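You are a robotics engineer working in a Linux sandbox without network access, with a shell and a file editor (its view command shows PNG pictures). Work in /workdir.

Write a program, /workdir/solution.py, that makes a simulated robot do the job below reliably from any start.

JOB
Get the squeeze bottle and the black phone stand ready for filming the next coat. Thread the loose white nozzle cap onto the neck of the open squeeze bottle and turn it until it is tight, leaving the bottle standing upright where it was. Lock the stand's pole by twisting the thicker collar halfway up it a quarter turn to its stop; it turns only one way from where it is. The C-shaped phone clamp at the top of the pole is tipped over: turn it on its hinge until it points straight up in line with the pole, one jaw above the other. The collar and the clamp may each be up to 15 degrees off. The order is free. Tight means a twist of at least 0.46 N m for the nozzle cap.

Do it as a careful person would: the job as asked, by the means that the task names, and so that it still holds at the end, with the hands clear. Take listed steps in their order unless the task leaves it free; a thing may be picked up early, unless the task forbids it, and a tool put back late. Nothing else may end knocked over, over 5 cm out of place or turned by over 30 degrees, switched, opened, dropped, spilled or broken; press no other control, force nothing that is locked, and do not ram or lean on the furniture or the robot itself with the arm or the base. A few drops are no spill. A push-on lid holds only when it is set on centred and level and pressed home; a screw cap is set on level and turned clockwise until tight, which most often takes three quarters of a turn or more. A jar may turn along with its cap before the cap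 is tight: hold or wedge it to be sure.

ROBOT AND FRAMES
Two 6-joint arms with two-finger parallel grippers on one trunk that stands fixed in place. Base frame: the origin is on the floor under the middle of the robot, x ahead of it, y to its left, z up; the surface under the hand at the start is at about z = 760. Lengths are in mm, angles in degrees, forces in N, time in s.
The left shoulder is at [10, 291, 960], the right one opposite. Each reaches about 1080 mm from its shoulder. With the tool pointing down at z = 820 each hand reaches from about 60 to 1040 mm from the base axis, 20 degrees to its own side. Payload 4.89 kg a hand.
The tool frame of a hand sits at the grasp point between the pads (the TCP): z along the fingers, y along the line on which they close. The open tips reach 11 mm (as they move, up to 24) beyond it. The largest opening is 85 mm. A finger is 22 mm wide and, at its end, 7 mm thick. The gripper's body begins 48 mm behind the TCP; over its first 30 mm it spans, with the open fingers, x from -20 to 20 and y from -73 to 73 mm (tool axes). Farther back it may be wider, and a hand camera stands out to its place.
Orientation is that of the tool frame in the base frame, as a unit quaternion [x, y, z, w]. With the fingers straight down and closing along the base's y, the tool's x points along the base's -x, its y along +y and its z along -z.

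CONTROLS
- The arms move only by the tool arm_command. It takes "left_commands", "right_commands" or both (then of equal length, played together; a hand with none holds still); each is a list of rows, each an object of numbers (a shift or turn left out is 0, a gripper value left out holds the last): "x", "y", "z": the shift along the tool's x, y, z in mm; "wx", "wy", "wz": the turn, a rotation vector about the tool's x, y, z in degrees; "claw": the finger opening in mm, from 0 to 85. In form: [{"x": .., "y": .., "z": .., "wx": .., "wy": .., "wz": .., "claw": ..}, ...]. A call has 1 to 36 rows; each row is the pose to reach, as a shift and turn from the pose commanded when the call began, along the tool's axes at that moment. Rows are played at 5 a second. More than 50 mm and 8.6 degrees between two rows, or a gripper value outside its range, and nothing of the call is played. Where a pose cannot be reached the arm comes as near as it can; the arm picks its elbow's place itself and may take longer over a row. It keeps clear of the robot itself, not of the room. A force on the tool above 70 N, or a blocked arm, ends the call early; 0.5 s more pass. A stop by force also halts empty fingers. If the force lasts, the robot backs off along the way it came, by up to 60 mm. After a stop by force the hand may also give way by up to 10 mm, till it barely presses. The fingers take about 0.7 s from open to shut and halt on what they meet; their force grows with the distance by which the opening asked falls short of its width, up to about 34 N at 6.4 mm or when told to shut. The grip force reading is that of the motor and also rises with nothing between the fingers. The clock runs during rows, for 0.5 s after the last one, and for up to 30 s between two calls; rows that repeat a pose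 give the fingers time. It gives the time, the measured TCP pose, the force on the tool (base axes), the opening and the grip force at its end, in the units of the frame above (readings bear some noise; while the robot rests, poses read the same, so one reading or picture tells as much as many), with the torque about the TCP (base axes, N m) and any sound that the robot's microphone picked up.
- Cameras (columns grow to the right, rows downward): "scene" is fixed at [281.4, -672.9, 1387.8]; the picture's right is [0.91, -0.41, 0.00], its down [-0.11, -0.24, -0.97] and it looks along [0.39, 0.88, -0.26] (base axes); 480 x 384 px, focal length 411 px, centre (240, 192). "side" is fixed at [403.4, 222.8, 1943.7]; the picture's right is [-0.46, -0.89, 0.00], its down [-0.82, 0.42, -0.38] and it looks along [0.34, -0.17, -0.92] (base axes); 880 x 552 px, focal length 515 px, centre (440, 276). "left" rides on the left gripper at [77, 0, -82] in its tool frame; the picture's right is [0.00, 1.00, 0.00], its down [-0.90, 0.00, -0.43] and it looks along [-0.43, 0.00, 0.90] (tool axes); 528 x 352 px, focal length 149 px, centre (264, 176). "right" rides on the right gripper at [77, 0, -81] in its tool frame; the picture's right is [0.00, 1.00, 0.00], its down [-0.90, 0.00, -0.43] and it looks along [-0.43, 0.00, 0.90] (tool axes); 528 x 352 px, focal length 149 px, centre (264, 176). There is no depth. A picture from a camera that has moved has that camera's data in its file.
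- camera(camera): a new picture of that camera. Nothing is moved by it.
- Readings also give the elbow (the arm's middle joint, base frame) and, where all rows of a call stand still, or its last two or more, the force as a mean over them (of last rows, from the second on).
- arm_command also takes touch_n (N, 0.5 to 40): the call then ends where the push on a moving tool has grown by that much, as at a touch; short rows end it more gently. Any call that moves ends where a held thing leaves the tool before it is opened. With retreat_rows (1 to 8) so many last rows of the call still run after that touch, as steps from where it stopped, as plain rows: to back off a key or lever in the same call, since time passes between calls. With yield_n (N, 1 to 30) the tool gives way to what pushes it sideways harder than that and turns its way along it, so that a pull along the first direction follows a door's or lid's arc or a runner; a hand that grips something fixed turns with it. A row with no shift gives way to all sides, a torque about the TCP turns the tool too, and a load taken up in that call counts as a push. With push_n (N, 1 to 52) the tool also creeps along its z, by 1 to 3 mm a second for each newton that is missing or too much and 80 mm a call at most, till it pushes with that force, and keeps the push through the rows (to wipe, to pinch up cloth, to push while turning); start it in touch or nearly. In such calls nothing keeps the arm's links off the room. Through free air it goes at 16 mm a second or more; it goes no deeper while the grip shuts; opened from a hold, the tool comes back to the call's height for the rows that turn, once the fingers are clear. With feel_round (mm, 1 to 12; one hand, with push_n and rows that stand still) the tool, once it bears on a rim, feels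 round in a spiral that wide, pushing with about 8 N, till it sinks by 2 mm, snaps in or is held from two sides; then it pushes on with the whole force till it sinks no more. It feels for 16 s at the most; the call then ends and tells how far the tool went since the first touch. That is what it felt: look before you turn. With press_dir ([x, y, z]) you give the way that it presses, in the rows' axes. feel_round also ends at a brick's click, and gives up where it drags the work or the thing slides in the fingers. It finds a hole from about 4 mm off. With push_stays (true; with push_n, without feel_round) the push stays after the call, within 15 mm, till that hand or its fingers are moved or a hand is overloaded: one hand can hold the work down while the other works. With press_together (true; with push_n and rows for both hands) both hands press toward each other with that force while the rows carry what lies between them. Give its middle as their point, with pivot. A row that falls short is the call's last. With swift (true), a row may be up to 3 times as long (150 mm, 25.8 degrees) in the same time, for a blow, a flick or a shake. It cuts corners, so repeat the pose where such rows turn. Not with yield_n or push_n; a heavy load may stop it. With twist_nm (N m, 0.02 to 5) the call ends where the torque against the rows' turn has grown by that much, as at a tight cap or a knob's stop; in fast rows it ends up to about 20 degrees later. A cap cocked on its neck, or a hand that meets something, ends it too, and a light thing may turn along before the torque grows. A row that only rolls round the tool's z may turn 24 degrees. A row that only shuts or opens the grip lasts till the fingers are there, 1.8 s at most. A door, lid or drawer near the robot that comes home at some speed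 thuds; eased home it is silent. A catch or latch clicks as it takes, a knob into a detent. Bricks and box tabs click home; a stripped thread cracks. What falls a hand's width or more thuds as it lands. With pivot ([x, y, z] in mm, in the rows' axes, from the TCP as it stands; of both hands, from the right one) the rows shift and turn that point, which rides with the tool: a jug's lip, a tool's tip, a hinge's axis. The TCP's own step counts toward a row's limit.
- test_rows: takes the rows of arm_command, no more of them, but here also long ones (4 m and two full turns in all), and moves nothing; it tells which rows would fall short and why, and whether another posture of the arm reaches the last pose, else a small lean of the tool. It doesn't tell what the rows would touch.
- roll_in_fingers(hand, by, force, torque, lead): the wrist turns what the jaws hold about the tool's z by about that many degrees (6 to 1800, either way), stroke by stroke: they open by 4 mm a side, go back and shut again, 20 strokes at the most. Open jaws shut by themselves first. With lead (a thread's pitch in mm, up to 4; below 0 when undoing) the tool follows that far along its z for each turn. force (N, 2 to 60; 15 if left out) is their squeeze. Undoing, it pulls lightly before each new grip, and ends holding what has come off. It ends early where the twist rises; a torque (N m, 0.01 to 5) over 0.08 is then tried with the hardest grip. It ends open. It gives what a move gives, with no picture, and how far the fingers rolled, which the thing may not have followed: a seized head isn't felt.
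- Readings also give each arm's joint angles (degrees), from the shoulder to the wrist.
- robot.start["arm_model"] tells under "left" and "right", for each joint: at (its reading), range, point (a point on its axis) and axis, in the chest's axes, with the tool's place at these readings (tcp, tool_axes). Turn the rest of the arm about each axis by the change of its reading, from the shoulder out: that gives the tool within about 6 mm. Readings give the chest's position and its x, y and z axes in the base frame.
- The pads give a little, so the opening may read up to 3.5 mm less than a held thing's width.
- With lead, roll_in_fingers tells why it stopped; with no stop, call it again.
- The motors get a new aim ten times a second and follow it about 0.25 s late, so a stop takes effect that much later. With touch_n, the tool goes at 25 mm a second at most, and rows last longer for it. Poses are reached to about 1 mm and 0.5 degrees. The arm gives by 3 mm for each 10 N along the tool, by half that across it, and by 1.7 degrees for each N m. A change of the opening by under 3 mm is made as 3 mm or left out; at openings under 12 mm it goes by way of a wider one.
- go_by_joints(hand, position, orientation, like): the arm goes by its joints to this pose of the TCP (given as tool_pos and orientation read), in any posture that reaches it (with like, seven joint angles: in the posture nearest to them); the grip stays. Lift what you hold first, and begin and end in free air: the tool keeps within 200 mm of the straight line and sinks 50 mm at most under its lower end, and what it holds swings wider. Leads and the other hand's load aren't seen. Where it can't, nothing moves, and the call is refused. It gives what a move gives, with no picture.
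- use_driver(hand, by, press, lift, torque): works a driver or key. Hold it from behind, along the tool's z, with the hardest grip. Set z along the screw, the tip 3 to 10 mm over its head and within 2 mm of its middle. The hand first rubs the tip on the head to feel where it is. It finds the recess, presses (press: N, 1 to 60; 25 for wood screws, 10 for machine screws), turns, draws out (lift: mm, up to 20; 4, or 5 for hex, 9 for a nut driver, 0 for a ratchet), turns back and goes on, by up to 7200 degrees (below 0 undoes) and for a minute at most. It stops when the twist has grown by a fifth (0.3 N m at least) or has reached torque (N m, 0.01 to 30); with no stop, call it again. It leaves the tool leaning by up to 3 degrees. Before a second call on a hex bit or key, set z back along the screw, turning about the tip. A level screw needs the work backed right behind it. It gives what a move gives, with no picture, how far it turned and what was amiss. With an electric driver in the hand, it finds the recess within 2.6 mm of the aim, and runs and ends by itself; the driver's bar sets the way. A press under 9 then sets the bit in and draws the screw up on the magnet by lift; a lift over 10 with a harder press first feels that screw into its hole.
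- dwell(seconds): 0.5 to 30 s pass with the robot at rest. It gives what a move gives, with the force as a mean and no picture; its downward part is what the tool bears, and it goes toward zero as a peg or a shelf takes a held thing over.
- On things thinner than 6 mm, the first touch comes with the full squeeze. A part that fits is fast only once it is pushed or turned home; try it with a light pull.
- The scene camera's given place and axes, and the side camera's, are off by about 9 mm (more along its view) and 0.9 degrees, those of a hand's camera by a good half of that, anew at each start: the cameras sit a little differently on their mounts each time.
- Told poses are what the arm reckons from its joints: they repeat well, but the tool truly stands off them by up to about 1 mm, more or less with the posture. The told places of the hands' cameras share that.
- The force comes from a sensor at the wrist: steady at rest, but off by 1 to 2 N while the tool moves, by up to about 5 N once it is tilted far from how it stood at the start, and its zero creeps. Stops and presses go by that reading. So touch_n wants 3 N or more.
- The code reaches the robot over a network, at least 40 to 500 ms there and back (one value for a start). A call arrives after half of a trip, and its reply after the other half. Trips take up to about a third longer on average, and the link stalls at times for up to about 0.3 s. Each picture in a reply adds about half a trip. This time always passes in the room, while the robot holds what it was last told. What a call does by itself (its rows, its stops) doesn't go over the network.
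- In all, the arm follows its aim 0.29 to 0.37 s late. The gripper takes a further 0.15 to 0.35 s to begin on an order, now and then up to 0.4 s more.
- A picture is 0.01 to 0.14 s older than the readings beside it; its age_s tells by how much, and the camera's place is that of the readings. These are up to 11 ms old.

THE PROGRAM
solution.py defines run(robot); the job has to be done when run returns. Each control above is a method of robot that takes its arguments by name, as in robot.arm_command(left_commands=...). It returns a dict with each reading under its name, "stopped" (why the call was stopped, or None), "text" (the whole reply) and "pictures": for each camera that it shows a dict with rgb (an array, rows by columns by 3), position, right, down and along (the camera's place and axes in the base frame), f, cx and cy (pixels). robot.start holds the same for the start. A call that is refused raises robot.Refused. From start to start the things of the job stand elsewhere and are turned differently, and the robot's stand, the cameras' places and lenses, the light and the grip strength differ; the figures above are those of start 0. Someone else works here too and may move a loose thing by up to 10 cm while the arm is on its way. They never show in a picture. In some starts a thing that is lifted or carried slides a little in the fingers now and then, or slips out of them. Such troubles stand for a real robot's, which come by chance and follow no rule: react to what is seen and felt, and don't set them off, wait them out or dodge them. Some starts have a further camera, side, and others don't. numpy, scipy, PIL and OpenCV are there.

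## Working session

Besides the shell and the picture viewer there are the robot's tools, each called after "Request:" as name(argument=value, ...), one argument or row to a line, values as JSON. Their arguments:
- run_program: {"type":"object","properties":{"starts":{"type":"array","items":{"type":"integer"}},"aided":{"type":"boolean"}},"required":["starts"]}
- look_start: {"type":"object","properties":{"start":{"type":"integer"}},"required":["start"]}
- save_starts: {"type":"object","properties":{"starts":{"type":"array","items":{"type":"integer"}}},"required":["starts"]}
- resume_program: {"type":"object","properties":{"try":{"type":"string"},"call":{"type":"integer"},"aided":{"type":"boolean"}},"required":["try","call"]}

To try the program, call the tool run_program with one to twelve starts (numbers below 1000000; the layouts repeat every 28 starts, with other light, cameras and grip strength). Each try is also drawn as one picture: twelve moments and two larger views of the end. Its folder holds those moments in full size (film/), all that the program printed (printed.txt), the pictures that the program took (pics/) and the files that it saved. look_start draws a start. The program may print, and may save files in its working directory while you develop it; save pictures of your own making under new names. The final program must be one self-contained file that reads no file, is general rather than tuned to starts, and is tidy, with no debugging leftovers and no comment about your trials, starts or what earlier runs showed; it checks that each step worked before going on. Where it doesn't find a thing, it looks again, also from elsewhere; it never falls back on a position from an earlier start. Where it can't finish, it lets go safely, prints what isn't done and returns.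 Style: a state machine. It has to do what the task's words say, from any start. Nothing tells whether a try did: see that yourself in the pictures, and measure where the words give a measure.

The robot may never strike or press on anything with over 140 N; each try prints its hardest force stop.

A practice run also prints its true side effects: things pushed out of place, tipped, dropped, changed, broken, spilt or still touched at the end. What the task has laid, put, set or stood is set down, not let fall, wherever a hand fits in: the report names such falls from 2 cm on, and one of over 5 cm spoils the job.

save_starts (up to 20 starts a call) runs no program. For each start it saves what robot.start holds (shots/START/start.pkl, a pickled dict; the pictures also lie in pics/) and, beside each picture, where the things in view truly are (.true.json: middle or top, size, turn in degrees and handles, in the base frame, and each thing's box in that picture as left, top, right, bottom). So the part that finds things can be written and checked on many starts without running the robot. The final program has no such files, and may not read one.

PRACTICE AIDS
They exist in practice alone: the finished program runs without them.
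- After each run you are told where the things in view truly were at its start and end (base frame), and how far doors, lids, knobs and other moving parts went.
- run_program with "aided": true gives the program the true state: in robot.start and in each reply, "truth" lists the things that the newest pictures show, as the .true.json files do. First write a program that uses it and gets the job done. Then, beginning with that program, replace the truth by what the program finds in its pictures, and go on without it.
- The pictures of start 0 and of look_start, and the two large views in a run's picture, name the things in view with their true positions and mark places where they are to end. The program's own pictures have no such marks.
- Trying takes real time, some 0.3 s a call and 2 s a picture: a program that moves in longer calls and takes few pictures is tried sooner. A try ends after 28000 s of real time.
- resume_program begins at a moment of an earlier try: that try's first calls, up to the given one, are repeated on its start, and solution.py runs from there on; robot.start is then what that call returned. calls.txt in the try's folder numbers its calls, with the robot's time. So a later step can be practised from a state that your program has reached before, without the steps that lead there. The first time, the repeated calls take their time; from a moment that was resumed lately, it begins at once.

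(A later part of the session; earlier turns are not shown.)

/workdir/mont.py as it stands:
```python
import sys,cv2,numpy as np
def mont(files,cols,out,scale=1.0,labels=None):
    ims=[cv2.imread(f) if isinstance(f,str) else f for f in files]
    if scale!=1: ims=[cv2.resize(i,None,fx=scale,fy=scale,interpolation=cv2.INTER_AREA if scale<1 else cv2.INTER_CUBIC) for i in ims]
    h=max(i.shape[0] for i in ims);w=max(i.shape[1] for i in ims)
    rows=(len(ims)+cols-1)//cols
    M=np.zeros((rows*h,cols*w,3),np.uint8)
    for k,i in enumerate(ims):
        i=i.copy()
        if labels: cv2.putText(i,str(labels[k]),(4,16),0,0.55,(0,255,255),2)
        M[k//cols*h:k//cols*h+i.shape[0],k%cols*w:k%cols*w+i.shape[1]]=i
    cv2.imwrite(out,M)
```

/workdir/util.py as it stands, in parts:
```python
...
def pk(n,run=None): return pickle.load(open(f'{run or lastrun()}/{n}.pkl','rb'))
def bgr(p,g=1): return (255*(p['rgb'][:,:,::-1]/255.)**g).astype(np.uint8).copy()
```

View /workdir/v/a.png

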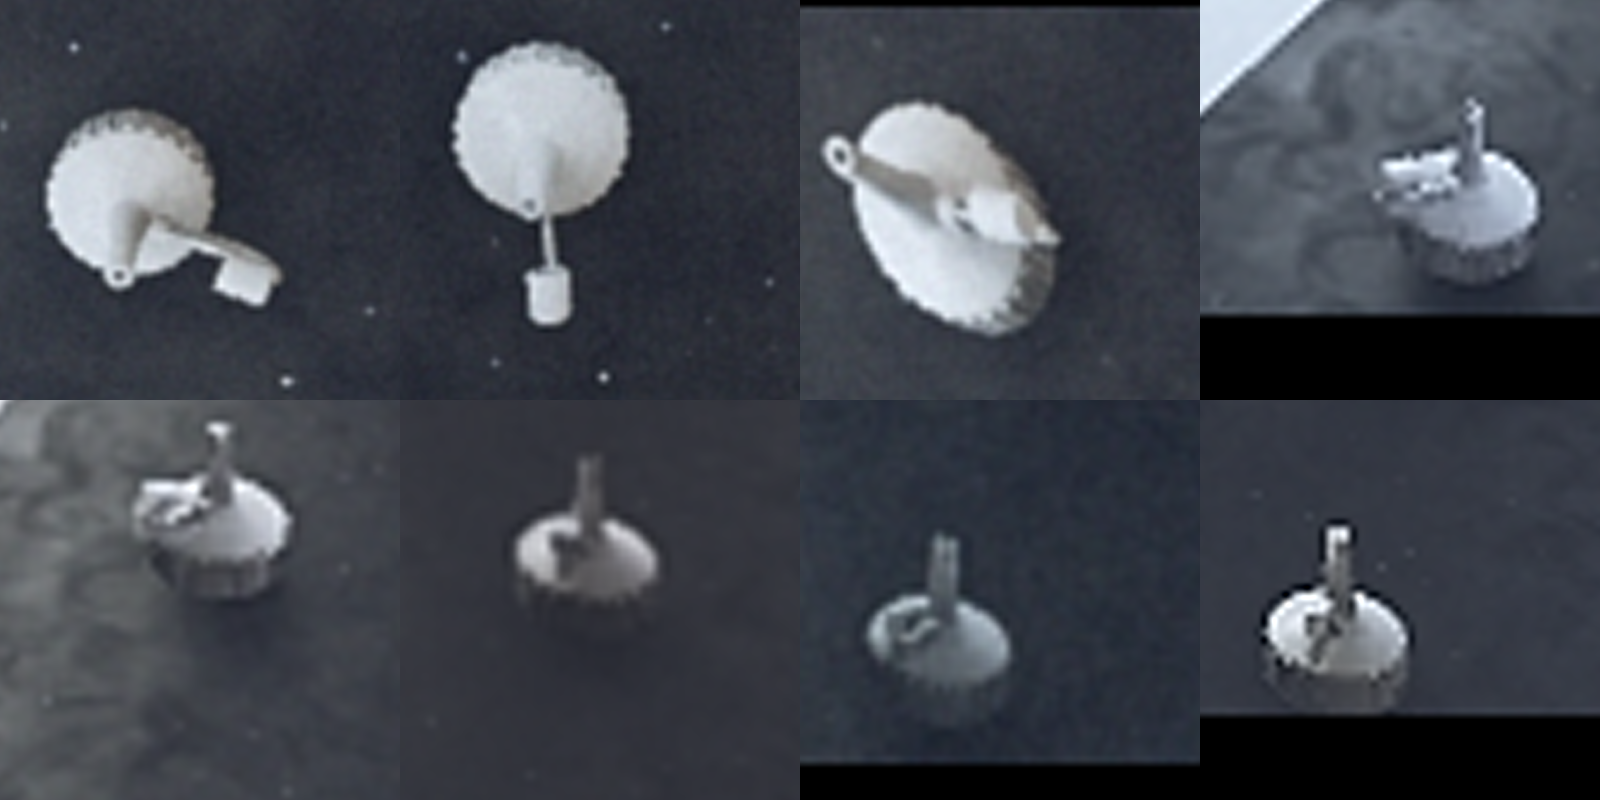

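```bash
cd /workdir; cat > lib1.py <<'E'
import math, pickle
import numpy as np
from scipy.spatial.transform import Rotation as Rot

def unit(v):
    v=np.asarray(v,float); return v/np.linalg.norm(v)
def frame(z,x):
    z=unit(z); x=np.asarray(x,float); x=unit(x-z*(x@z)); return np.column_stack([x,np.cross(z,x),z])
def hd(a): a=math.radians(a); return np.array([math.cos(a),math.sin(a),0])
UP=np.array([0,0,1.])
def down(yaw=0): return frame(-UP,-hd(yaw))
def level(yaw,pitch=0):
    p=math.radians(pitch); return frame(hd(yaw)*math.cos(p)-UP*math.sin(p),UP)
def rot(ax,deg): return Rot.from_rotvec(unit(ax)*math.radians(deg)).as_matrix()
class A:
    last=None
    def __init__(s,robot,h):
        s.r=robot; s.h=h; A.last=robot.start; s.fixed=False; s.sync()
    def meas(s):
        return np.array(A.last[s.h+'_tool_pos'],float),Rot.from_quat(A.last[s.h+'_orientation']).as_matrix()
    def sync(s): s.p,s.R=s.meas()
    def get(s,k): return np.array(A.last[s.h+'_'+k])
    def rows(s,poses,claw=None):
        out=[]
        for p,R in poses:
            d=s.R.T@(p-s.p); w=Rot.from_matrix(s.R.T@R).as_rotvec(degrees=True)
            r=dict(zip(('x','y','z','wx','wy','wz'),map(float,[*d,*w])))
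            if claw is not None: r['claw']=claw
            out.append(r)
        return out
    def log(s,tag=''):
        l=A.last;h=s.h;o='left' if h=='right' else 'right'
        extra=[x for x in l['text'].split('\n') if not x.startswith(('left','right','time','chest'))]
        print(tag,h[0],l['time'],l[h+'_tool_pos'],'F',l[h+'_force'],'T',l[h+'_wrist_torque'],'w',l[h+'_gripper_width'],l[h+'_grip_force'],'q',[round(a) for a in l[h+'_joint angles']],'| o',l[o+'_force'],l[o+'_wrist_torque'],l['stopped'] or '',extra or '')
    def raw(s,rows,**kw):
        A.last=s.r.arm_command(**{s.h+'_commands':rows},**kw); s.log(); return A.last
    def play(s,poses,claw=None,**kw):
        r=s.raw(s.rows(poses,claw),**kw)
        if s.fixed and not r['stopped']: s.p,s.R=poses[-1]
        else: s.sync()
        return r
    def move(s,p,R=None,claw=None,step=40,ang=8,**kw):
        p0,R0=s.p,s.R; p=np.asarray(p,float)
        if R is None:R=R0
        w=Rot.from_matrix(R0.T@R).as_rotvec()
        n=max(1,math.ceil(max(np.linalg.norm(p-p0)/step,math.degrees(np.linalg.norm(w))/ang)))
        ps=[(p0+(p-p0)*k/n,R0@Rot.from_rotvec(w*k/n).as_matrix()) for k in range(1,n+1)]
        for i in range(0,n,36):
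            r=s.play(ps[i:i+36],claw,**kw)
            if r['stopped']:break
        return r
    def arc(s,c,ax,deg,ang=3,**kw):
        n=math.ceil(abs(deg)/ang)
        return s.play([(c+rot(ax,deg*k/n)@(s.p-c),rot(ax,deg*k/n)@s.R) for k in range(1,n+1)],**kw)
    def grip(s,w): return s.raw([{'claw':w}])
    def go(s,p,R,like=None):
        kw={} if like is None else {'like':[float(a) for a in like]}
        A.last=s.r.go_by_joints(hand=s.h,position=[float(a) for a in p],orientation=[float(a) for a in Rot.from_matrix(R).as_quat()],**kw); s.log('go'); s.sync(); return A.last
def pic(robot,c,name=None):
    r=robot.camera(camera=c); p=r['pictures'][c]
    if name: pickle.dump(dict(p,state={k:v for k,v in A.last.items() if k!='pictures'},truth=r.get('truth'),reply={k:v for k,v in r.items() if k!='pictures'}),open(name+'.pkl','wb'))
    return p
def tr(r,n): return [t for t in r['truth'] if t['name']==n][0]
def show(robot):
    r=robot.camera(camera='scene')
    print('   ',[(t['name'][-6:],t['pivot'],t['axis'],t['now']) if 'pivot' in t else (t['name'],t['centre'],t.get('now'),t.get('yaw'),t.get('tilt')) for t in r['truth'] if any(k in t['name'] for k in('stand','holder','bottle','cap'))])
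E
cat > ex3.py <<'E'
def run(robot):
    L=A(robot,'left');R=A(robot,'right')
    C=np.array(tr(robot.start,'stand twist clutch')['pivot']); H=np.array(tr(robot.start,'phone holder')['pivot'])
    Bo=np.array(tr(robot.start,'squeeze bottle')['centre']); Bo[2]=0
    L.move([400,420,1300])
    R.go([600,-100,1100],level(20),like=[20,20,0,90,20,-90,0])
    L.go([650,300,1150],level(-35),like=[0,20,0,90,20,-70,0])
    R.move(C-hd(60)*100+UP*10,level(60))
    R.move(C+UP*5,step=15)
    R.grip(0); R.fixed=True
    y=np.array([0,1.,0]); u=rot(y,79.3)@UP
    al=math.radians(50)
    z=u*math.cos(al)-y*math.sin(al); G=H+u*28+y*11
    Rg=frame(z,u)
    L.move(G-z*90,Rg); pic(robot,'left','l1')
    L.move(G-z*3,Rg,claw=60,step=15); pic(robot,'left','l2'); pic(robot,'side','s1')
    L.grip(0); L.fixed=True; pic(robot,'left','l3'); show(robot)
    for d in (5,15,20,20,15,5,3):
        L.arc(H,y,-d); show(robot)
    pic(robot,'scene','s2');pic(robot,'left','l4')
    L.arc(H,y,2)
    for k in range(2):
        for d in (10,20,10,5,5,5):
            r=R.arc(C,UP,-d,ang=2,twist_nm=0.5); show(robot)
            if r['stopped']: break
        R.grip(60)
        R.move(C+UP*5,level(60))
        if k==0: R.grip(0)
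    L.grip(60); L.fixed=R.fixed=False
    L.move(L.p-L.R[:,2]*90,step=20); R.move(R.p-R.R[:,2]*90,step=20); show(robot)
E
cat lib1.py ex3.py > solution.py
cat > pr.sh <<'E'
cat $(ls -d runs/* | sort -V | tail -${1:-1} | head -1)/printed.txt
E
```

```text
(no output)
```

Request:
run_program(
  starts=[0],
  aided=true,
)

```text
start 0: the program ran to its end; ended at 76 s after 58 calls; force stops 0; side effects: none; picture: runs/005_start0/film.png
truly, at the start (base frame, mm): squeeze bottle middle [606.0, 199.0, 842.0], turned -114.0 degrees; stand twist clutch middle [862.0, 53.0, 971.0], turned to 90.0 degrees (shut 0.0, open 90.0); phone holder middle [880.0, 64.0, 1189.0], turned to 80.0 degrees (shut 0.0, open 80.0)
truly, at the end (base frame, mm): squeeze bottle middle [606.0, 199.0, 842.0], turned -114.0 degrees; stand twist clutch middle [861.0, 52.0, 971.0], turned to 1.0 degrees (shut 0.0, open 90.0); phone holder middle [859.0, 64.0, 1208.0], turned to 0.4 degrees (shut 0.0, open 80.0); stand pole middle [861.0, 52.0, 1013.0], slid to 0.9 (shut 0.0, open 130.0); phone holder jaw middle [859.0, 69.0, 1243.0], slid to -0.0 (shut 0.0, open 28.0); phone stand middle [864.0, 52.0, 848.0], turned -91.0 degrees; used medicine cup middle [840.0, -88.0, 781.0], turned -90.0 degrees; top-coated pen barrel middle [654.0, -5.0, 767.0], turned 127.0 degrees; stemless wine tumbler middle [872.0, -226.0, 802.0], turned -90.0 degrees; left turner switch middle [985.0, -118.0, 784.0], turned to -12.0 degrees (shut -12.0, open 12.0); white switch box middle [985.0, -118.0, 772.0], turned -90.0 degrees; left cup turner middle [673.0, -215.0, 825.0], turned -88.0 degrees; clear cup lid middle [713.0, 283.0, 933.0], turned -90.0 degrees; crumpled paper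 scrap middle [726.0, 251.0, 889.0], turned -29.0 degrees; crumpled paper scrap middle [701.0, 249.0, 888.0], turned -118.0 degrees; crumpled paper scrap middle [742.0, 267.0, 888.0], turned -20.0 degrees
truly, parts that move: stand twist clutch turns from 0 (shut) to 90 (open) degrees: 90 at the start, 0.9 to 90 on the way, 1 at the end; phone holder turns from 0 (shut) to 80 (open) degrees: 80 at the start, -0 to 80 on the way, 0.4 at the end; left turner arm turns from 0 (shut) to 360 (open) degrees: 0 at the start, 0 to 0 on the way, 0 at the end; stand pole slides from 0 (shut) to 130 (open) mm: 0.1 at the start, 0 to 1 on the way, 0.9 at the end; right turner arm turns from 0 (shut) to 360 (open) degrees: -0 at the start, -0 to -0 on the way, -0 at the end; phone holder jaw slides from 0 (shut) to 28 (open) mm: -0 at the start, -0 to -0 on the way, -0 at the end; bottle tip cap turns from 0 (shut) to 100 (open) degrees: 72 at the start, 72 to 72 on the way, 72 at the end; left turner switch turns from -12 (shut) to 12 (open) degrees: -12 at the start, -12 to -12 on the way, -12 at the end
tand pole', [861.0, 53.0, 1013.0], 0.9, None, None), ('phone stand', [864.0, 53.0, 848.0], None, -91.0, 0)]
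 r 64.5 [861.7, 53.1, 975.8] F [-0.8, 1.6, 2.5] T [-0.01, 0.24, -0.04] w 34.4 33.1 q [20, 49, 0, 66, 25, -80, 0] | o [3.9, 3.3, -6.3] [-0.26, -0.33, -0.2]  
    [('squeeze bottle', [606.0, 199.0, 842.0], None, -114.0, 0), ('clutch', [861.0, 53.0, 972.0], [-0.01, 0.0, 1.0], 6.4), ('holder', [858.0, 53.0, 1186.0], [0.02, 1.0, 0.0], 0.4), ('phone holder jaw', [859.0, 69.0, 1244.0], -0.0, None, None), ('stand pole', [861.0, 53.0, 1013.0], 0.9, None, None), ('phone stand', [864.0, 53.0, 848.0], None, -91.0, 0)]
 r 66.8 [862.5, 52.7, 975.8] F [0.3, -0.3, 1.1] T [-0.08, 0.27, -0.2] w 34.4 33.0 q [22, 49, 0, 65, 25, -90, 0] | o [1.4, 2.3, -5.2] [-0.38, -0.28, -0.07] stopped in row 5 (right hand): the torque grew by the amount asked; the commanded pose is now the measured one ['stopped in row 5 (right hand): the torque grew by the amount asked; the commanded pose is now the measured one']
    [('squeeze bottle', [606.0, 199.0, 842.0], None, -114.0, 0), ('clutch', [861.0, 52.0, 971.0], [-0.01, 0.0, 1.0], 1.0), ('holder', [858.0, 53.0, 1186.0], [0.02, 1.0, 0.0], 0.3), ('phone holder jaw', [859.0, 69.0, 1243.0], -0.0, None, None), ('stand pole', [861.0, 52.0, 1013.0], 0.9, None, None), ('phone stand', [864.0, 52.0, 848.0], None, -91.0, 0)]
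 r 68.7 [862.5, 52.8, 975.8] F [0.6, 1.3, 1.0] T [-0.01, 0.18, -0.17] w 59.5 0.0 q [22, 49, 0, 65, 25, -90, 0] | o [1.6, 1.9, -3.5] [-0.17, -0.27, -0.05]  
 r 70.5 [861.4, 53.2, 976.6] F [-0.9, 0.7, 1.4] T [-0.13, 0.14, -0.19] w 59.5 0.0 q [11, 55, 0, 54, 19, -41, 0] | o [1.1, 3.0, -3.2] [-0.21, -0.33, -0.32]  
 l 72.2 [858.2, 66.8, 1212.1] F [1.8, 2.3, -3.2] T [-0.18, -0.28, -0.11] w 60.5 0.0 q [2, 55, 0, 57, 112, -40, 88] | o [-0.8, 0.2, 1.4] [-0.13, 0.15, -0.16]  
 l 74.0 [860.5, 136.0, 1154.8] F [1.6, 2.1, -3.4] T [-0.22, -0.27, -0.1] w 60.5 0.1 q [-2, 58, 0, 61, 125, -40, 95] | o [-0.6, 0.5, 1.6] [-0.16, 0.16, -0.15]  
 r 75.8 [816.7, -25.0, 975.9] F [-0.7, 0.7, 1.3] T [-0.12, 0.13, -0.18] w 59.5 0.0 q [5, 45, 0, 72, 28, -34, 0] | o [2.0, 1.9, -3.2] [-0.22, -0.29, -0.14]  
    [('squeeze bottle', [606.0, 199.0, 842.0], None, -114.0, 0), ('clutch', [861.0, 52.0, 971.0], [-0.01, 0.0, 1.0], 1.0), ('holder', [858.0, 53.0, 1186.0], [0.03, 1.0, 0.0], 0.4), ('stand pole', [861.0, 52.0, 1013.0], 0.9, None, None), ('phone holder jaw', [859.0, 69.0, 1243.0], -0.0, None, None), ('phone stand', [864.0, 52.0, 848.0], None, -91.0, 0)]
```

```bash
cd /workdir; sh pr.sh | sed "s/('squeeze bottle', \[606.0, 199.0, 842.0\], None, -114.0, 0), //; s/\.0\b//g; s/, /,/g"
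```

```text
 l 2.1 [399.6,419.8,1299.9] F [0.4,-0.8,-0.5] T [0.08,0.02,-0.02] w 85.2 0.1 q [-23,-19,0,81,63,90,-24] | o [-0.2,0.2,0.1] [-0.03,-0.02,-0.01]  
go r 6.6 [600.4,-99.6,1100.1] F [1.1,1.6,1.6] T [-0.02,0.28,-0.18] w 85.2 0.1 q [17,3,0,115,28,-87,0] | o [-0.3,0.2,0.3] [-0.04,-0.1,0.01]  
go l 10 [650.1,299.9,1149.6] F [-0.6,4.1,-0.4] T [-0.1,-0.2,-0.36] w 85.2 0.1 q [-23,0,0,110,20,-32,0] | o [0.6,1.2,1.1] [0,0.2,-0.15]  
 r 12.4 [812.2,-35.3,980] F [-0.5,0.9,1.1] T [-0.1,0.12,-0.17] w 85.2 0.2 q [4,44,0,74,27,-34,-1] | o [-0.4,4.1,-1.2] [-0.17,-0.26,-0.38]  
 r 14.6 [861.2,53.1,976.9] F [-0.4,0,1.5] T [-0.17,0.16,-0.09] w 85.2 0.1 q [11,55,0,54,19,-41,0] | o [-0.4,3.7,-1.3] [-0.17,-0.28,-0.33]  
 r 16.4 [861.5,52.6,977] F [1.7,-0.3,1.7] T [-0.4,0.3,-0.25] w 34.7 33.6 q [11,54,0,55,19,-41,0] | o [-0.2,3.5,-1.3] [-0.17,-0.27,-0.32]  
 l 19.4 [829.8,133.2,1180.5] F [0.3,3.5,-0.4] T [-0.1,-0.15,-0.3] w 85.2 0.1 q [-3,29,0,72,23,-37,91] | o [0.1,2.3,2.7] [-0.25,0.19,-0.23]  
 l 21.8 [885,66.6,1190.9] F [-0.1,3.8,-1.2] T [-0.14,-0.21,-0.29] w 60.5 0 q [3,39,0,55,15,-43,90] | o [-1.2,0.9,1.9] [-0.43,0.08,-0.3]  
 l 24.5 [885,66.7,1190.5] F [-0.4,2.3,-1.2] T [-0.26,-0.26,0.4] w 38.8 32.2 q [3,39,0,55,15,-43,90] | o [-1.9,0.7,1.9] [-0.75,0.12,-0.45]  
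    [('clutch',[861,53,971],[-0.01,0,1],90),('holder',[859,53,1186],[0,1,0],79.9),('phone holder jaw',[915,69,1196],-0,None,None),('stand pole',[861,53,1013],0.2,None,None),('phone stand',[864,53,848],None,-90,0)]
 l 26.4 [884.8,66.8,1192.8] F [1.4,2.6,-3.8] T [-0.26,-0.27,-0.12] w 38.8 31.7 q [3,39,0,58,22,-43,89] | o [-2.3,0.3,1.6] [-0.49,-0.11,-0.34]  
    [('clutch',[861,53,971],[-0.01,0,1],90),('holder',[859,53,1186],[0,1,0],74.9),('phone holder jaw',[914,69,1201],-0,None,None),('stand pole',[861,53,1013],0.3,None,None),('phone stand',[864,53,848],None,-90,0)]
 l 28.5 [881.7,66.9,1199.6] F [2.3,3.6,-3] T [-0.09,-0.3,-0.33] w 38.8 31.6 q [3,38,0,64,42,-43,88] | o [-0.4,1.5,1.8] [-0.31,0.02,-0.23]  
    [('clutch',[861,53,971],[-0.01,0,1],90),('holder',[859,53,1186],[0,1,0],60.1),('phone holder jaw',[908,69,1215],-0,None,None),('stand pole',[861,53,1013],0.6,None,None),('phone stand',[864,53,848],None,-90,0)]
 l 31.1 [875.7,66.8,1206.6] F [1,4.1,-2.9] T [-0.32,-0.34,-0.37] w 38.4 31.5 q [3,41,0,68,68,-42,87] | o [0.1,1.9,1.7] [0.11,-0.03,-0.15]  
    [('clutch',[861,53,971],[-0.01,0,1],90),('holder',[859,53,1186],[0,1,0],40.1),('phone holder jaw',[896,69,1230],-0,None,None),('stand pole',[861,53,1013],0.6,None,None),('phone stand',[864,53,848],None,-90,0)]
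 l 33.7 [867.6,67,1211.1] F [3,2.3,-3.8] T [-0.43,-0.32,-0.23] w 38.4 31.1 q [3,46,0,66,91,-41,86] | o [-1.3,1.2,2.9] [-0.55,0.31,-0.24]  
    [('clutch',[861,53,971],[-0.01,0,1],90),('holder',[859,53,1186],[0,1,0],20.3),('phone holder jaw',[879,70,1240],-0,None,None),('stand pole',[861,53,1013],0.6,None,None),('phone stand',[864,53,848],None,-90,0)]
 l 35.9 [861.1,67,1212.4] F [0.6,2.4,-3.3] T [-0.42,-0.32,-0.28] w 38.4 31.1 q [2,52,0,61,106,-40,86] | o [0.9,3.1,2.5] [0.02,0.22,-0.2]  
    [('clutch',[861,53,971],[-0.01,0,1],90),('holder',[859,53,1186],[0,1,0],5.4),('phone holder jaw',[864,70,1243],-0,None,None),('stand pole',[861,53,1013],0.6,None,None),('phone stand',[864,53,848],None,-90,0)]
 l 37.5 [858.5,66.9,1212.4] F [3.5,2.8,-3.1] T [-0.28,-0.28,-0.08] w 38.4 31.2 q [2,54,0,58,110,-40,86] | o [-1.5,1.2,2] [-0.14,-0.15,-0.3]  
    [('clutch',[861,53,971],[-0.01,0,1],90),('holder',[859,53,1186],[0,1,0],0.4),('phone holder jaw',[859,70,1243],-0,None,None),('stand pole',[861,53,1013],0.5,None,None),('phone stand',[864,53,848],None,-90,0)]
 l 38.8 [857.7,67,1211.9] F [1.7,3.2,-4] T [-0.47,0.5,-0.21] w 38.4 30.4 q [2,55,0,57,112,-40,86] | o [-0.1,2.3,2] [0.24,0.01,-0.18]  
    [('clutch',[861,53,972],[-0.01,0,1],90),('holder',[859,53,1186],[0,1,0],-0),('phone holder jaw',[859,70,1243],-0,None,None),('stand pole',[861,53,1013],0.4,None,None),('phone stand',[864,53,848],None,-90,0)]
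 l 40.8 [858.2,66.6,1211.7] F [-0.7,3.5,-7] T [0.01,-0.2,-0.21] w 38.4 31 q [2,55,0,57,111,-40,86] | o [0.4,2.4,3.2] [0.22,0.22,-0.16]  
 r 42.8 [861.5,52.7,976.9] F [0,0,1.8] T [-0.42,0.34,-0.09] w 34.7 34.1 q [13,51,0,61,22,-53,0] | o [0.5,2,-7.1] [-0.15,-0.22,0.08]  
    [('clutch',[861,53,971],[-0.01,0,1],80.7),('holder',[859,53,1186],[0.01,1,0],0.6),('phone holder jaw',[859,69,1243],-0,None,None),('stand pole',[861,53,1013],0.7,None,None),('phone stand',[864,53,848],None,-91,0)]
 r 45.9 [861.5,52.8,976.8] F [1.5,-1,2] T [0.23,0.08,-0.05] w 34.7 33.8 q [20,49,0,66,25,-79,0] | o [0.6,3.5,-5.8] [-0.03,-0.21,-0.37]  
    [('clutch',[861,53,971],[-0.01,0,1],61.2),('holder',[859,53,1186],[0.01,1,0],0.5),('phone holder jaw',[859,70,1244],-0,None,None),('stand pole',[861,53,1014],1,None,None),('phone stand',[864,53,848],None,-91,0)]
 r 48 [861.5,52.7,976.8] F [1.1,-1.5,1.1] T [-0.02,0.26,-0.19] w 34.7 34 q [23,49,0,65,24,-93,0] | o [0.8,2.6,-4.5] [-0.36,-0.21,0.04]  
    [('clutch',[861,53,971],[-0.01,0,1],51.3),('holder',[858,53,1186],[0.01,1,0],0.5),('phone holder jaw',[859,70,1244],-0,None,None),('stand pole',[861,53,1014],1,None,None),('phone stand',[864,53,848],None,-91,0)]
 r 49.8 [861.5,52.7,976.8] F [1.5,-1.5,1.5] T [0.04,0.19,-0.07] w 34.7 34.4 q [25,50,0,63,23,-100,0] | o [1,3.1,-3.8] [-0.14,-0.21,-0.08]  
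    [('clutch',[861,53,971],[-0.01,0,1],46.3),('holder',[858,53,1186],[0.01,1,0],0.5),('phone holder jaw',[859,70,1243],-0,None,None),('stand pole',[861,53,1013],0.9,None,None),('phone stand',[864,53,848],None,-91,0)]
 r 51.6 [861.5,52.7,976.8] F [1.2,-0.6,1.3] T [0.03,0.25,-0.09] w 34.7 33.1 q [26,52,0,60,22,-107,0] | o [1.3,3.2,-4.1] [-0.16,-0.27,-0.21]  
    [('clutch',[861,53,971],[-0.01,0,1],41.3),('holder',[858,53,1186],[0.02,1,0],0.5),('phone holder jaw',[859,70,1243],-0,None,None),('stand pole',[861,53,1013],0.8,None,None),('phone stand',[864,53,848],None,-91,0)]
 r 53.3 [861.5,52.7,976.9] F [1.2,-0.5,1.2] T [0.03,0.11,-0.17] w 34.7 34.6 q [28,53,0,57,21,-113,0] | o [1.9,3.4,-4.2] [-0.12,-0.31,-0.34]  
    [('clutch',[861,53,971],[-0.01,0,1],36.2),('holder',[858,53,1186],[0.02,1,0],0.5),('phone holder jaw',[859,70,1243],-0,None,None),('stand pole',[861,53,1013],0.8,None,None),('phone stand',[864,53,848],None,-91,0)]
 r 55.1 [861.6,54,977] F [1.2,1.1,1.1] T [0.04,0.21,-0.15] w 60.1 0.1 q [28,53,0,57,20,-113,0] | o [1.2,3.3,-4.7] [-0.19,-0.24,-0.11]  
 r 57.3 [862.1,53.1,976.5] F [-1.2,1.2,1.7] T [-0.16,0.16,-0.27] w 60.1 0.1 q [11,55,0,54,19,-41,0] | o [1.6,4.2,-6.4] [-0.24,-0.29,-0.11]  
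 r 59.5 [861.3,53.6,975.8] F [-4,1.2,1.9] T [-0.11,0.14,-0.17] w 34.4 33.7 q [11,55,0,54,19,-40,0] | o [3.7,3.6,-6.7] [-0.3,-0.31,-0.17]  
 r 61.4 [861.5,53.5,975.8] F [-3.2,1.8,1.6] T [0.29,0,-0.19] w 34.4 33.5 q [13,51,0,61,23,-53,0] | o [4,3.4,-6.6] [-0.51,-0.37,-0.21]  
    [('clutch',[861,53,971],[-0.01,0,1],26.3),('holder',[859,53,1186],[0.02,1,0],0.4),('phone holder jaw',[859,70,1243],-0,None,None),('stand pole',[861,53,1013],0.9,None,None),('phone stand',[864,53,848],None,-91,0)]
 r 64.5 [861.7,53.1,975.8] F [-0.8,1.6,2.5] T [-0.01,0.24,-0.04] w 34.4 33.1 q [20,49,0,66,25,-80,0] | o [3.9,3.3,-6.3] [-0.26,-0.33,-0.2]  
    [('clutch',[861,53,972],[-0.01,0,1],6.4),('holder',[858,53,1186],[0.02,1,0],0.4),('phone holder jaw',[859,69,1244],-0,None,None),('stand pole',[861,53,1013],0.9,None,None),('phone stand',[864,53,848],None,-91,0)]
 r 66.8 [862.5,52.7,975.8] F [0.3,-0.3,1.1] T [-0.08,0.27,-0.2] w 34.4 33 q [22,49,0,65,25,-90,0] | o [1.4,2.3,-5.2] [-0.38,-0.28,-0.07] stopped in row 5 (right hand): the torque grew by the amount asked; the commanded pose is now the measured one ['stopped in row 5 (right hand): the torque grew by the amount asked; the commanded pose is now the measured one']
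    [('clutch',[861,52,971],[-0.01,0,1],1),('holder',[858,53,1186],[0.02,1,0],0.3),('phone holder jaw',[859,69,1243],-0,None,None),('stand pole',[861,52,1013],0.9,None,None),('phone stand',[864,52,848],None,-91,0)]
 r 68.7 [862.5,52.8,975.8] F [0.6,1.3,1] T [-0.01,0.18,-0.17] w 59.5 0 q [22,49,0,65,25,-90,0] | o [1.6,1.9,-3.5] [-0.17,-0.27,-0.05]  
 r 70.5 [861.4,53.2,976.6] F [-0.9,0.7,1.4] T [-0.13,0.14,-0.19] w 59.5 0 q [11,55,0,54,19,-41,0] | o [1.1,3,-3.2] [-0.21,-0.33,-0.32]  
 l 72.2 [858.2,66.8,1212.1] F [1.8,2.3,-3.2] T [-0.18,-0.28,-0.11] w 60.5 0 q [2,55,0,57,112,-40,88] | o [-0.8,0.2,1.4] [-0.13,0.15,-0.16]  
 l 74 [860.5,136,1154.8] F [1.6,2.1,-3.4] T [-0.22,-0.27,-0.1] w 60.5 0.1 q [-2,58,0,61,125,-40,95] | o [-0.6,0.5,1.6] [-0.16,0.16,-0.15]  
 r 75.8 [816.7,-25,975.9] F [-0.7,0.7,1.3] T [-0.12,0.13,-0.18] w 59.5 0 q [5,45,0,72,28,-34,0] | o [2,1.9,-3.2] [-0.22,-0.29,-0.14]  
    [('clutch',[861,52,971],[-0.01,0,1],1),('holder',[858,53,1186],[0.03,1,0],0.4),('stand pole',[861,52,1013],0.9,None,None),('phone holder jaw',[859,69,1243],-0,None,None),('phone stand',[864,52,848],None,-91,0)]
```

```bash
cd /workdir; cat >> lib1.py <<'E'
def print(*a):
    with open('log.txt','a') as f: f.write(' '.join(map(str,a)).replace(', ',',').replace('.0,',',').replace('.0]',']')+'\n')
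E
sed -i "s/l\['stopped'\] or '',extra/extra/" lib1.py
cat > pr.sh <<'E'
cat $(ls -d runs/* | sort -V | tail -${1:-1} | head -1)/log.txt
E
cat > ex4.py <<'E'
def run(robot):
    L=A(robot,'left');R=A(robot,'right')
    C=np.array(tr(robot.start,'stand twist clutch')['pivot'])
    Bo=np.array(tr(robot.start,'squeeze bottle')['centre']); Bo[2]=0
    K=C-[862,53,971]+[450,50,0]
    R.go([480,-250,1150],level(20),like=[20,20,0,90,20,-90,0])
    L.move(K+UP*900,down(75)); pic(robot,'left','c1')
    L.move(K+UP*830,down(75),claw=70); pic(robot,'left','c2')
    L.move(K+UP*785,down(75),step=10,touch_n=5); pic(robot,'left','c3')
    L.grip(0); pic(robot,'left','c4'); show(robot)
    L.move(K+UP*1000); pic(robot,'left','c5')
    L.move([480,330,1050],down(160))
    R.move(Bo-hd(25)*160+UP*1000,level(25)); pic(robot,'right','b1')
    R.move(Bo-hd(25)*100+UP*850,level(25)); pic(robot,'right','b2')
    R.move(Bo+UP*850,level(25),step=15); pic(robot,'right','b3')
    R.grip(0); R.fixed=True; pic(robot,'right','b4'); show(robot)
    L.move(Bo+UP*1000,down(160)); 
    L.move(Bo+UP*960,down(160),step=15); pic(robot,'right','b5'); pic(robot,'left','c6')
    L.move(Bo+UP*925,step=2,touch_n=5); pic(robot,'right','b6'); show(robot)
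    for k in range(5):
        r=L.raw([{'wz':10*(i+1)} for i in range(6)],push_n=5,twist_nm=0.6); show(robot); pic(robot,'right',f't{k}')
        if r['stopped']: break
E
cat lib1.py ex4.py > solution.py
```

```text
(no output)
```

Request:
run_program(
  starts=[0],
  aided=true,
)

```text
start 0: the program ran to its end; ended at 54 s after 44 calls; force stops 0; side effects: squeeze bottle is still touched; squeeze bottle/cap is still touched; picture: runs/006_start0/film.png
truly, at the start (base frame, mm): squeeze bottle middle [606.0, 199.0, 842.0], turned -114.0 degrees; stand twist clutch middle [862.0, 53.0, 971.0], turned to 90.0 degrees (shut 0.0, open 90.0); phone holder middle [880.0, 64.0, 1189.0], turned to 80.0 degrees (shut 0.0, open 80.0)
truly, at the end (base frame, mm): squeeze bottle middle [606.0, 199.0, 842.0], turned -114.0 degrees; stand twist clutch middle [862.0, 53.0, 971.0], turned to 90.0 degrees (shut 0.0, open 90.0); phone holder middle [880.0, 64.0, 1189.0], turned to 80.0 degrees (shut 0.0, open 80.0); nozzle cap middle [606.0, 199.0, 936.0], turned 55.0 degrees; bottle tip cap middle [586.0, 181.0, 945.0], turned to 72.3 degrees (shut 0.0, open 100.0); crumpled paper scrap middle [701.0, 249.0, 888.0], turned -118.0 degrees; crumpled paper scrap middle [685.0, 290.0, 891.0], turned -54.0 degrees; crumpled paper scrap middle [710.0, 273.0, 849.0], turned 134.0 degrees; crumpled paper scrap middle [702.0, 288.0, 857.0], turned -169.0 degrees; steel drying cup middle [713.0, 279.0, 848.0], turned -90.0 degrees; clear cup lid middle [713.0, 283.0, 933.0], turned -90.0 degrees; crumpled paper scrap middle [726.0, 251.0, 889.0], turned -29.0 degrees; crumpled paper scrap middle [691.0, 302.0, 878.0], turned -167.0 degrees;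 crumpled paper scrap middle [714.0, 281.0, 869.0], turned 163.0 degrees; paper wad middle [713.0, 279.0, 804.0], turned -90.0 degrees; crumpled paper scrap middle [726.0, 276.0, 857.0], turned -1.0 degrees
truly, parts that move: stand twist clutch turns from 0 (shut) to 90 (open) degrees: 90 at the start, 90 to 90 on the way, 90 at the end; phone holder turns from 0 (shut) to 80 (open) degrees: 80 at the start, 80 to 80 on the way, 80 at the end; left turner arm turns from 0 (shut) to 360 (open) degrees: 0 at the start, 0 to 0 on the way, 0 at the end; right turner arm turns from 0 (shut) to 360 (open) degrees: -0 at the start, -0 to -0 on the way, -0 at the end; work lamp head turns from 0 (shut) to 45 (open) degrees: 0 at the start, 0 to 0 on the way, 0 at the end; bottle tip cap turns from 0 (shut) to 100 (open) degrees: 72 at the start, 72 to 72.3 on the way, 72.3 at the end
```

```bash
cd /workdir; sh pr.sh | sed "s/('clutch[^)]*),*//; s/('holder[^)]*),*//"
```

```text
go r 3.8 [479.5,-249.6,1149.9] F [0.2,1.4,1.7] T [-0.03,0.3,-0.2] w 85.2 0.0 q [-15,-32,0,132,11,-55,0] | o [0.5,0.3,0.1] [-0.06,0.06,0.01] 
 l 7.0 [449.3,50.2,900.5] F [0.5,-0.5,-0.4] T [0.05,0.04,0] w 85.2 0.0 q [29,14,0,112,125,90,104] | o [0.7,0.9,1.5] [-0.02,0.27,-0.12] 
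 l 9.2 [450.5,49.5,830.1] F [0.5,0.2,0.6] T [-0.07,0.04,0] w 70.4 0.0 q [29,21,0,116,137,90,104] | o [1.1,0.9,1.3] [-0.01,0.23,-0.09] 
 l 12.1 [449.8,50,784.4] F [0.5,-0.3,0.4] T [0.03,0.04,-0.01] w 70.4 0.0 q [29,26,0,117,143,90,104] | o [0.6,0.9,1.2] [-0.01,0.23,-0.11] 
 l 14.7 [449.6,50,784.6] F [0.5,-0.3,0.5] T [0.04,0.04,-0.02] w 43.1 33.7 q [29,26,0,117,143,90,104] | o [0.8,1.2,1.2] [-0.01,0.21,-0.14] 
    [('squeeze bottle',[606,199,842],None,-114,0),('nozzle cap',[450,50,784],None,-90,0),('ip cap',[452,58,782],[-0.97,0.24,0],72.0)]
 l 17.4 [449.4,49.3,999.8] F [0.3,-0.4,-0.2] T [0.01,0.01,-0.03] w 43.1 34.0 q [29,7,0,103,111,90,104] | o [0.6,1.1,1.7] [-0.03,0.28,-0.15] 
 l 20.7 [479,330,1051] F [0.5,-0.6,0] T [0.05,0.04,-0.02] w 43.1 34.0 q [-6,-10,0,113,103,90,154] | o [0.6,1.2,1.6] [-0.03,0.26,-0.15] 
 r 23.9 [461.1,131.8,1000.9] F [0.5,0.4,1.3] T [-0.02,0.24,-0.04] w 85.2 0.2 q [52,23,0,107,40,-117,0] | o [0.5,0.1,-0.2] [-0.04,0.02,-0.02] 
 r 26.1 [515.5,156.3,849.9] F [0.5,0.7,2] T [-0.07,0.33,-0.06] w 85.2 0.1 q [49,43,0,102,55,-114,0] | o [0.4,-0.3,-0.4] [0.02,0.02,-0.01] 
 r 28.6 [606.1,199,850.4] F [0.1,0.9,1.2] T [-0.03,0.21,-0.12] w 85.2 0.1 q [45,50,0,86,46,-110,0] | o [0.3,0,-0.6] [-0.02,0,-0.01] 
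 r 31.2 [606.2,198.8,850.6] F [0.3,0.6,1.3] T [-0.02,0.23,-0.08] w 60.5 33.3 q [45,50,0,86,46,-110,0] | o [0.3,0,-0.4] [-0.02,0.02,0] 
    [('squeeze bottle',[606,199,842],None,-114,0),('nozzle cap',[479,330,1050],None,-5,1),('ip cap',[471,333,1048],[-0.32,-0.95,-0.01],72.1)]
 l 33.8 [607.1,199.3,999.3] F [0,0.1,0.2] T [-0.05,-0.03,-0.01] w 43.1 33.2 q [9,14,0,95,109,90,169] | o [-0.2,0.5,1.4] [-0.05,0.3,-0.12] 
 l 35.2 [605.9,199.2,960.1] F [0,0.1,0.6] T [-0.03,-0.04,0] w 43.1 33.8 q [9,16,0,99,115,90,169] | o [0.1,1.4,1.8] [-0.06,0.26,-0.11] 
 l 39.4 [605.8,199.3,939.4] F [-0.4,-0.6,0.8] T [0.04,-0.03,0.01] w 43.1 33.7 q [9,17,0,101,118,90,169] | o [0.1,1.2,1.7] [-0.03,0.31,-0.06] ["stopped in row 14 (left hand): the force on the tool changed by as much as was asked; the commanded pose now lies on the row's line,as far along as the tool got"]
    [('squeeze bottle',[606,199,843],None,-113,0),('nozzle cap',[606,199,939],None,-5,0),('ip cap',[598,202,937],[-0.33,-0.95,0],72.2)]
 l 42.1 [605.8,199.1,938.8] F [0.7,-0.2,4.2] T [-0.17,0.24,0.03] w 43.1 33.7 q [9,18,0,100,118,90,109] | o [-1.2,0.1,1.6] [-0.02,0.35,-0.12] 
    [('squeeze bottle',[606,199,842],None,-114,0),('nozzle cap',[606,199,938],None,-65,0),('ip cap',[604,208,936],[-0.98,-0.19,0],72.2)]
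 l 44.8 [606,199.2,938.2] F [-0.8,0.1,4.8] T [0.03,0.02,0.03] w 43.1 33.5 q [9,18,0,100,118,90,49] | o [1.1,1.4,1.4] [-0.04,0.26,-0.15] 
    [('squeeze bottle',[606,199,842],None,-114,0),('nozzle cap',[606,199,937],None,-125,0),('ip cap',[613,205,935],[-0.66,0.75,0],72.2)]
 l 47.5 [605.9,199.2,937.7] F [0,0.2,4.5] T [0.01,0.11,0.03] w 43.1 33.4 q [9,18,0,101,118,90,-11] | o [1.1,1.3,1.5] [-0.04,0.25,-0.12] 
    [('squeeze bottle',[606,199,842],None,-114,0),('nozzle cap',[606,199,937],None,175,0),('ip cap',[614,197,935],[0.32,0.95,0],72.2)]
 l 50.2 [605.9,199.2,937.2] F [-0.4,0.5,4.7] T [-0.04,0.08,0.02] w 43.1 34.0 q [9,18,0,101,119,90,-71] | o [1.2,0.8,1.4] [-0.03,0.27,-0.1] 
    [('squeeze bottle',[606,199,842],None,-114,0),('nozzle cap',[606,199,936],None,115,0),('ip cap',[608,191,934],[0.98,0.2,0],72.3)]
 l 53.0 [606,199.3,936.4] F [-0.7,-0.1,4.2] T [0.05,0.01,0.03] w 43.1 34.0 q [9,18,0,101,118,90,-131] | o [1.1,0.7,1.4] [-0.05,0.26,-0.17] 
    [('squeeze bottle',[606,199,842],None,-114,0),('nozzle cap',[606,199,936],None,55,0),('ip cap',[600,194,934],[0.66,-0.75,0],72.3)]
```

```bash
cd /workdir; python3 -c "
from util import *
ims=[bgr(pk(n),.8) for n in ['c2','c4','c6','b1','b2','b4','b5','b6','t4']]
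mont(ims,3,'v/a.png',1.2)
"
```

```text
(no output)
```

View /workdir/v/a.png

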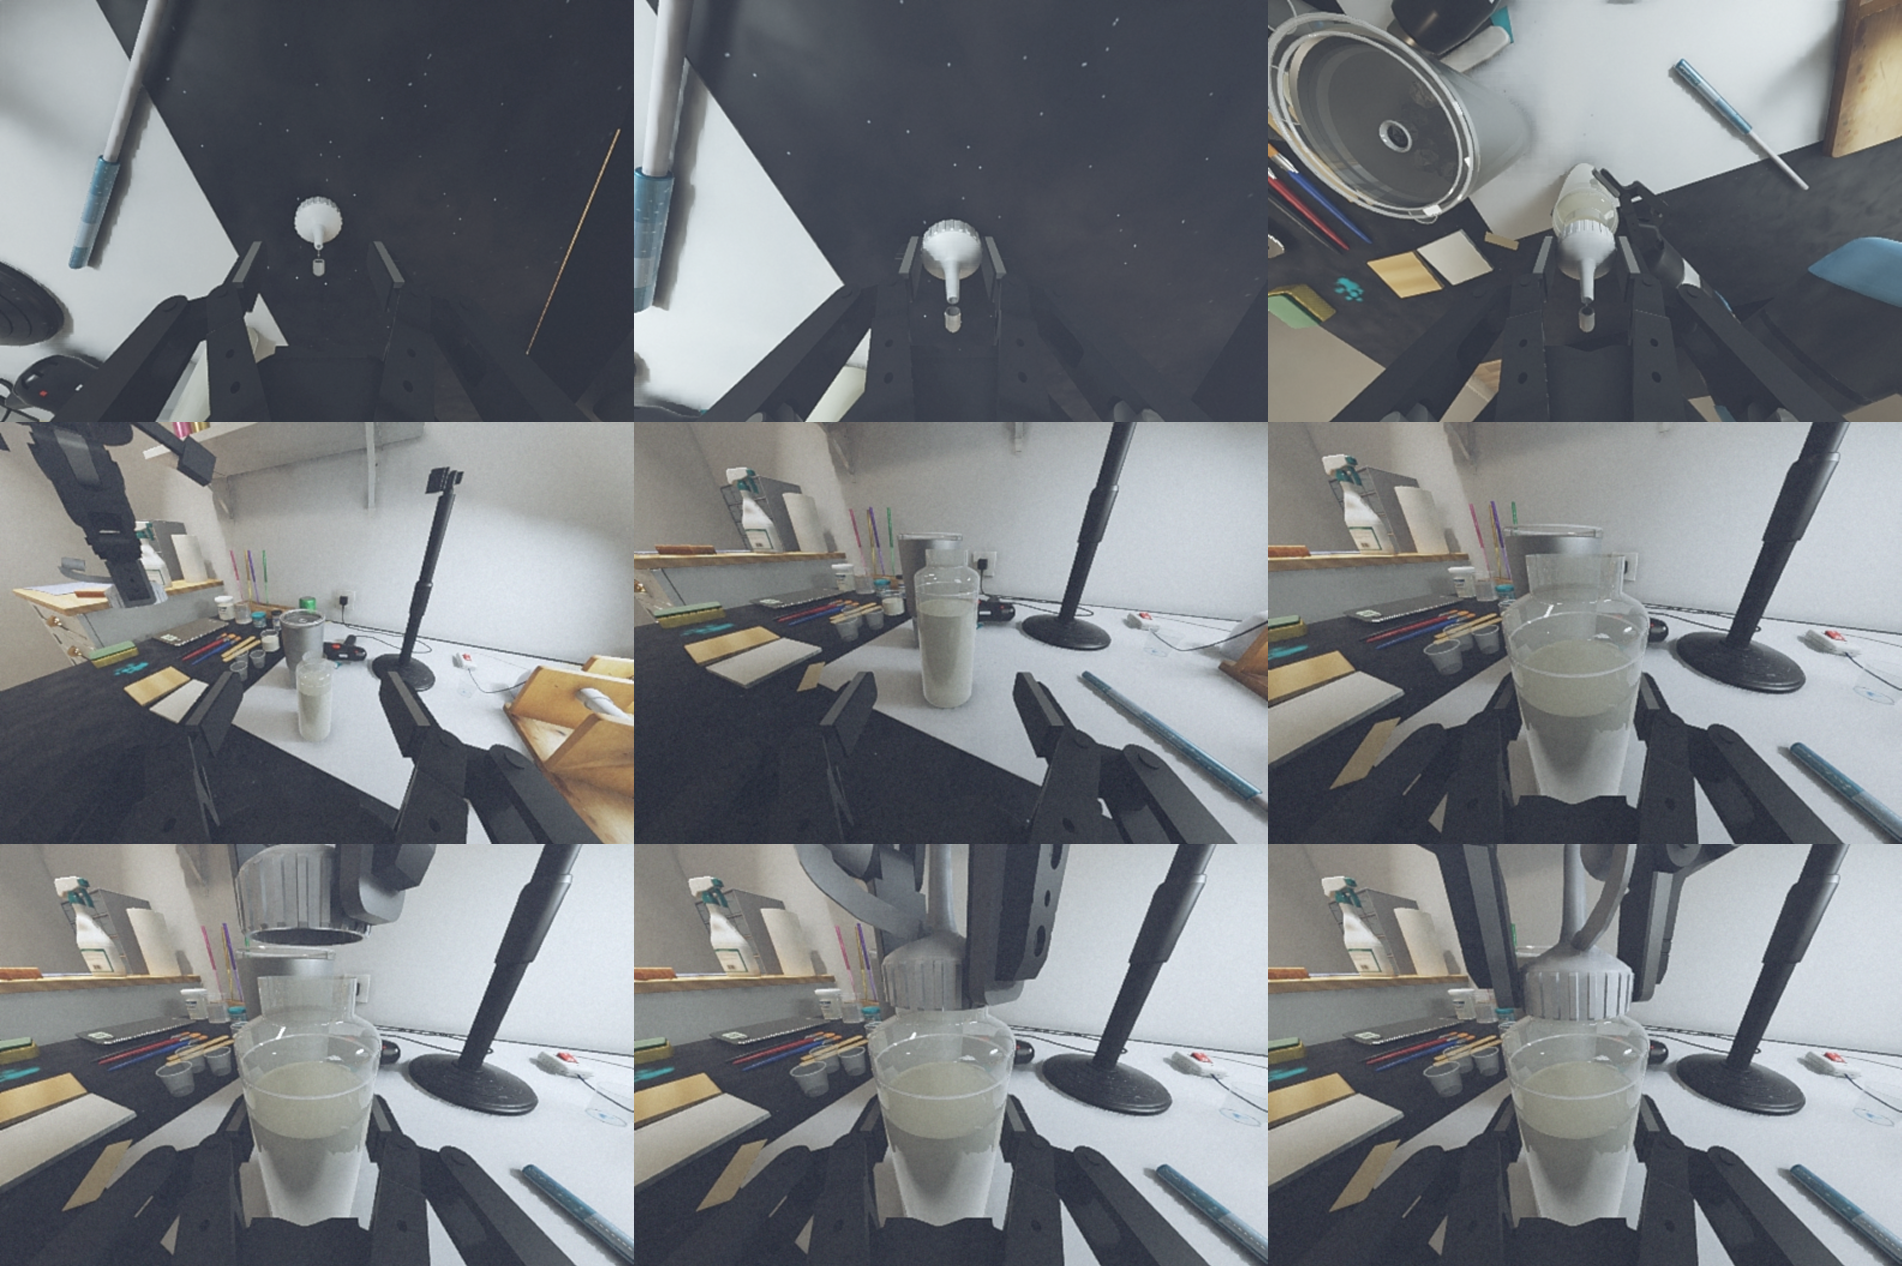

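```bash
cd /workdir; cat > ex5.py <<'E'
def run(robot):
    L=A(robot,'left');R=A(robot,'right')
    for j in range(3):
        L.grip(85)
        L.raw([{'z':-25}]+[{'z':-25,'wz':-20*(i+1)} for i in range(9)]+[{'z':-12,'wz':-180},{'z':-1,'wz':-180}])
        L.grip(0)
        for k in range(6):
            r=L.raw([{'wz':5*(i+1)} for i in range(6)],push_n=5,twist_nm=0.3); show(robot)
            if r['stopped']: break
        if r['stopped']: break
    for k in range(14):
        r=L.raw([{'wz':1},{'wz':2},{'wz':3},{'wz':3},{'wz':3},{'wz':3}]); show(robot)
    pic(robot,'right','t')
    L.grip(85); L.raw([{'z':-30},{'z':-60}]); R.grip(85); R.raw([{'z':-30},{'z':-60},{'z':-100}]); show(robot);pic(robot,'right','t2')
E
cat lib1.py ex5.py > solution.py
```

```text
(no output)
```

Request:
resume_program(
  try="006_start0",
  call=44,
  aided=true,
)

```text
start 0: the program ran to its end; ended at 106 s after 42 calls; force stops 0; side effects: none; picture: runs/007_start0/film.png
truly, at the start (base frame, mm): squeeze bottle middle [606.0, 199.0, 842.0], turned -114.0 degrees; stand twist clutch middle [862.0, 53.0, 971.0], turned to 90.0 degrees (shut 0.0, open 90.0); phone holder middle [880.0, 64.0, 1189.0], turned to 80.0 degrees (shut 0.0, open 80.0)
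truly, at the end (base frame, mm): squeeze bottle middle [605.0, 199.0, 842.0], turned -117.0 degrees; stand twist clutch middle [862.0, 53.0, 971.0], turned to 90.0 degrees (shut 0.0, open 90.0); phone holder middle [880.0, 64.0, 1189.0], turned to 80.0 degrees (shut 0.0, open 80.0); bottle tip cap middle [579.0, 210.0, 944.0], turned to 72.6 degrees (shut 0.0, open 100.0); nozzle cap middle [605.0, 199.0, 935.0], turned -9.0 degrees; clear cup lid middle [713.0, 283.0, 933.0], turned -90.0 degrees; crumpled paper scrap middle [701.0, 249.0, 888.0], turned -118.0 degrees; crumpled paper scrap middle [685.0, 290.0, 891.0], turned -54.0 degrees; crumpled paper scrap middle [726.0, 251.0, 889.0], turned -29.0 degrees; crumpled paper scrap middle [701.0, 305.0, 892.0], turned 116.0 degrees; crumpled paper scrap middle [714.0, 281.0, 869.0], turned 163.0 degrees; crumpled paper scrap middle [742.0, 267.0, 888.0], turned -20.0 degrees; crumpled paper scrap middle [702.0, 288.0, 857.0], turned -169.0 degrees; crumpled paper scrap middle [725.0, 308.0, 888.0], turned -142.0 degrees; crumpled paper scrap middle [710.0, 273.0, 849.0], turned 134.0 degrees; crumpled paper scrap middle [745.0, 282.0, 878.0], turned -160.0 degrees
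truly, parts that move: stand twist clutch turns from 0 (shut) to 90 (open) degrees: 90 at the start, 90 to 90 on the way, 90 at the end; phone holder turns from 0 (shut) to 80 (open) degrees: 80 at the start, 80 to 80 on the way, 80 at the end; left turner arm turns from 0 (shut) to 360 (open) degrees: 0 at the start, 0 to 0 on the way, 0 at the end; right turner arm turns from 0 (shut) to 360 (open) degrees: -0 at the start, -0 to -0 on the way, -0 at the end; work lamp head turns from 0 (shut) to 45 (open) degrees: 0 at the start, 0 to 0 on the way, 0 at the end; bottle tip cap turns from 0 (shut) to 100 (open) degrees: 72 at the start, 72 to 72.6 on the way, 72.6 at the end
```

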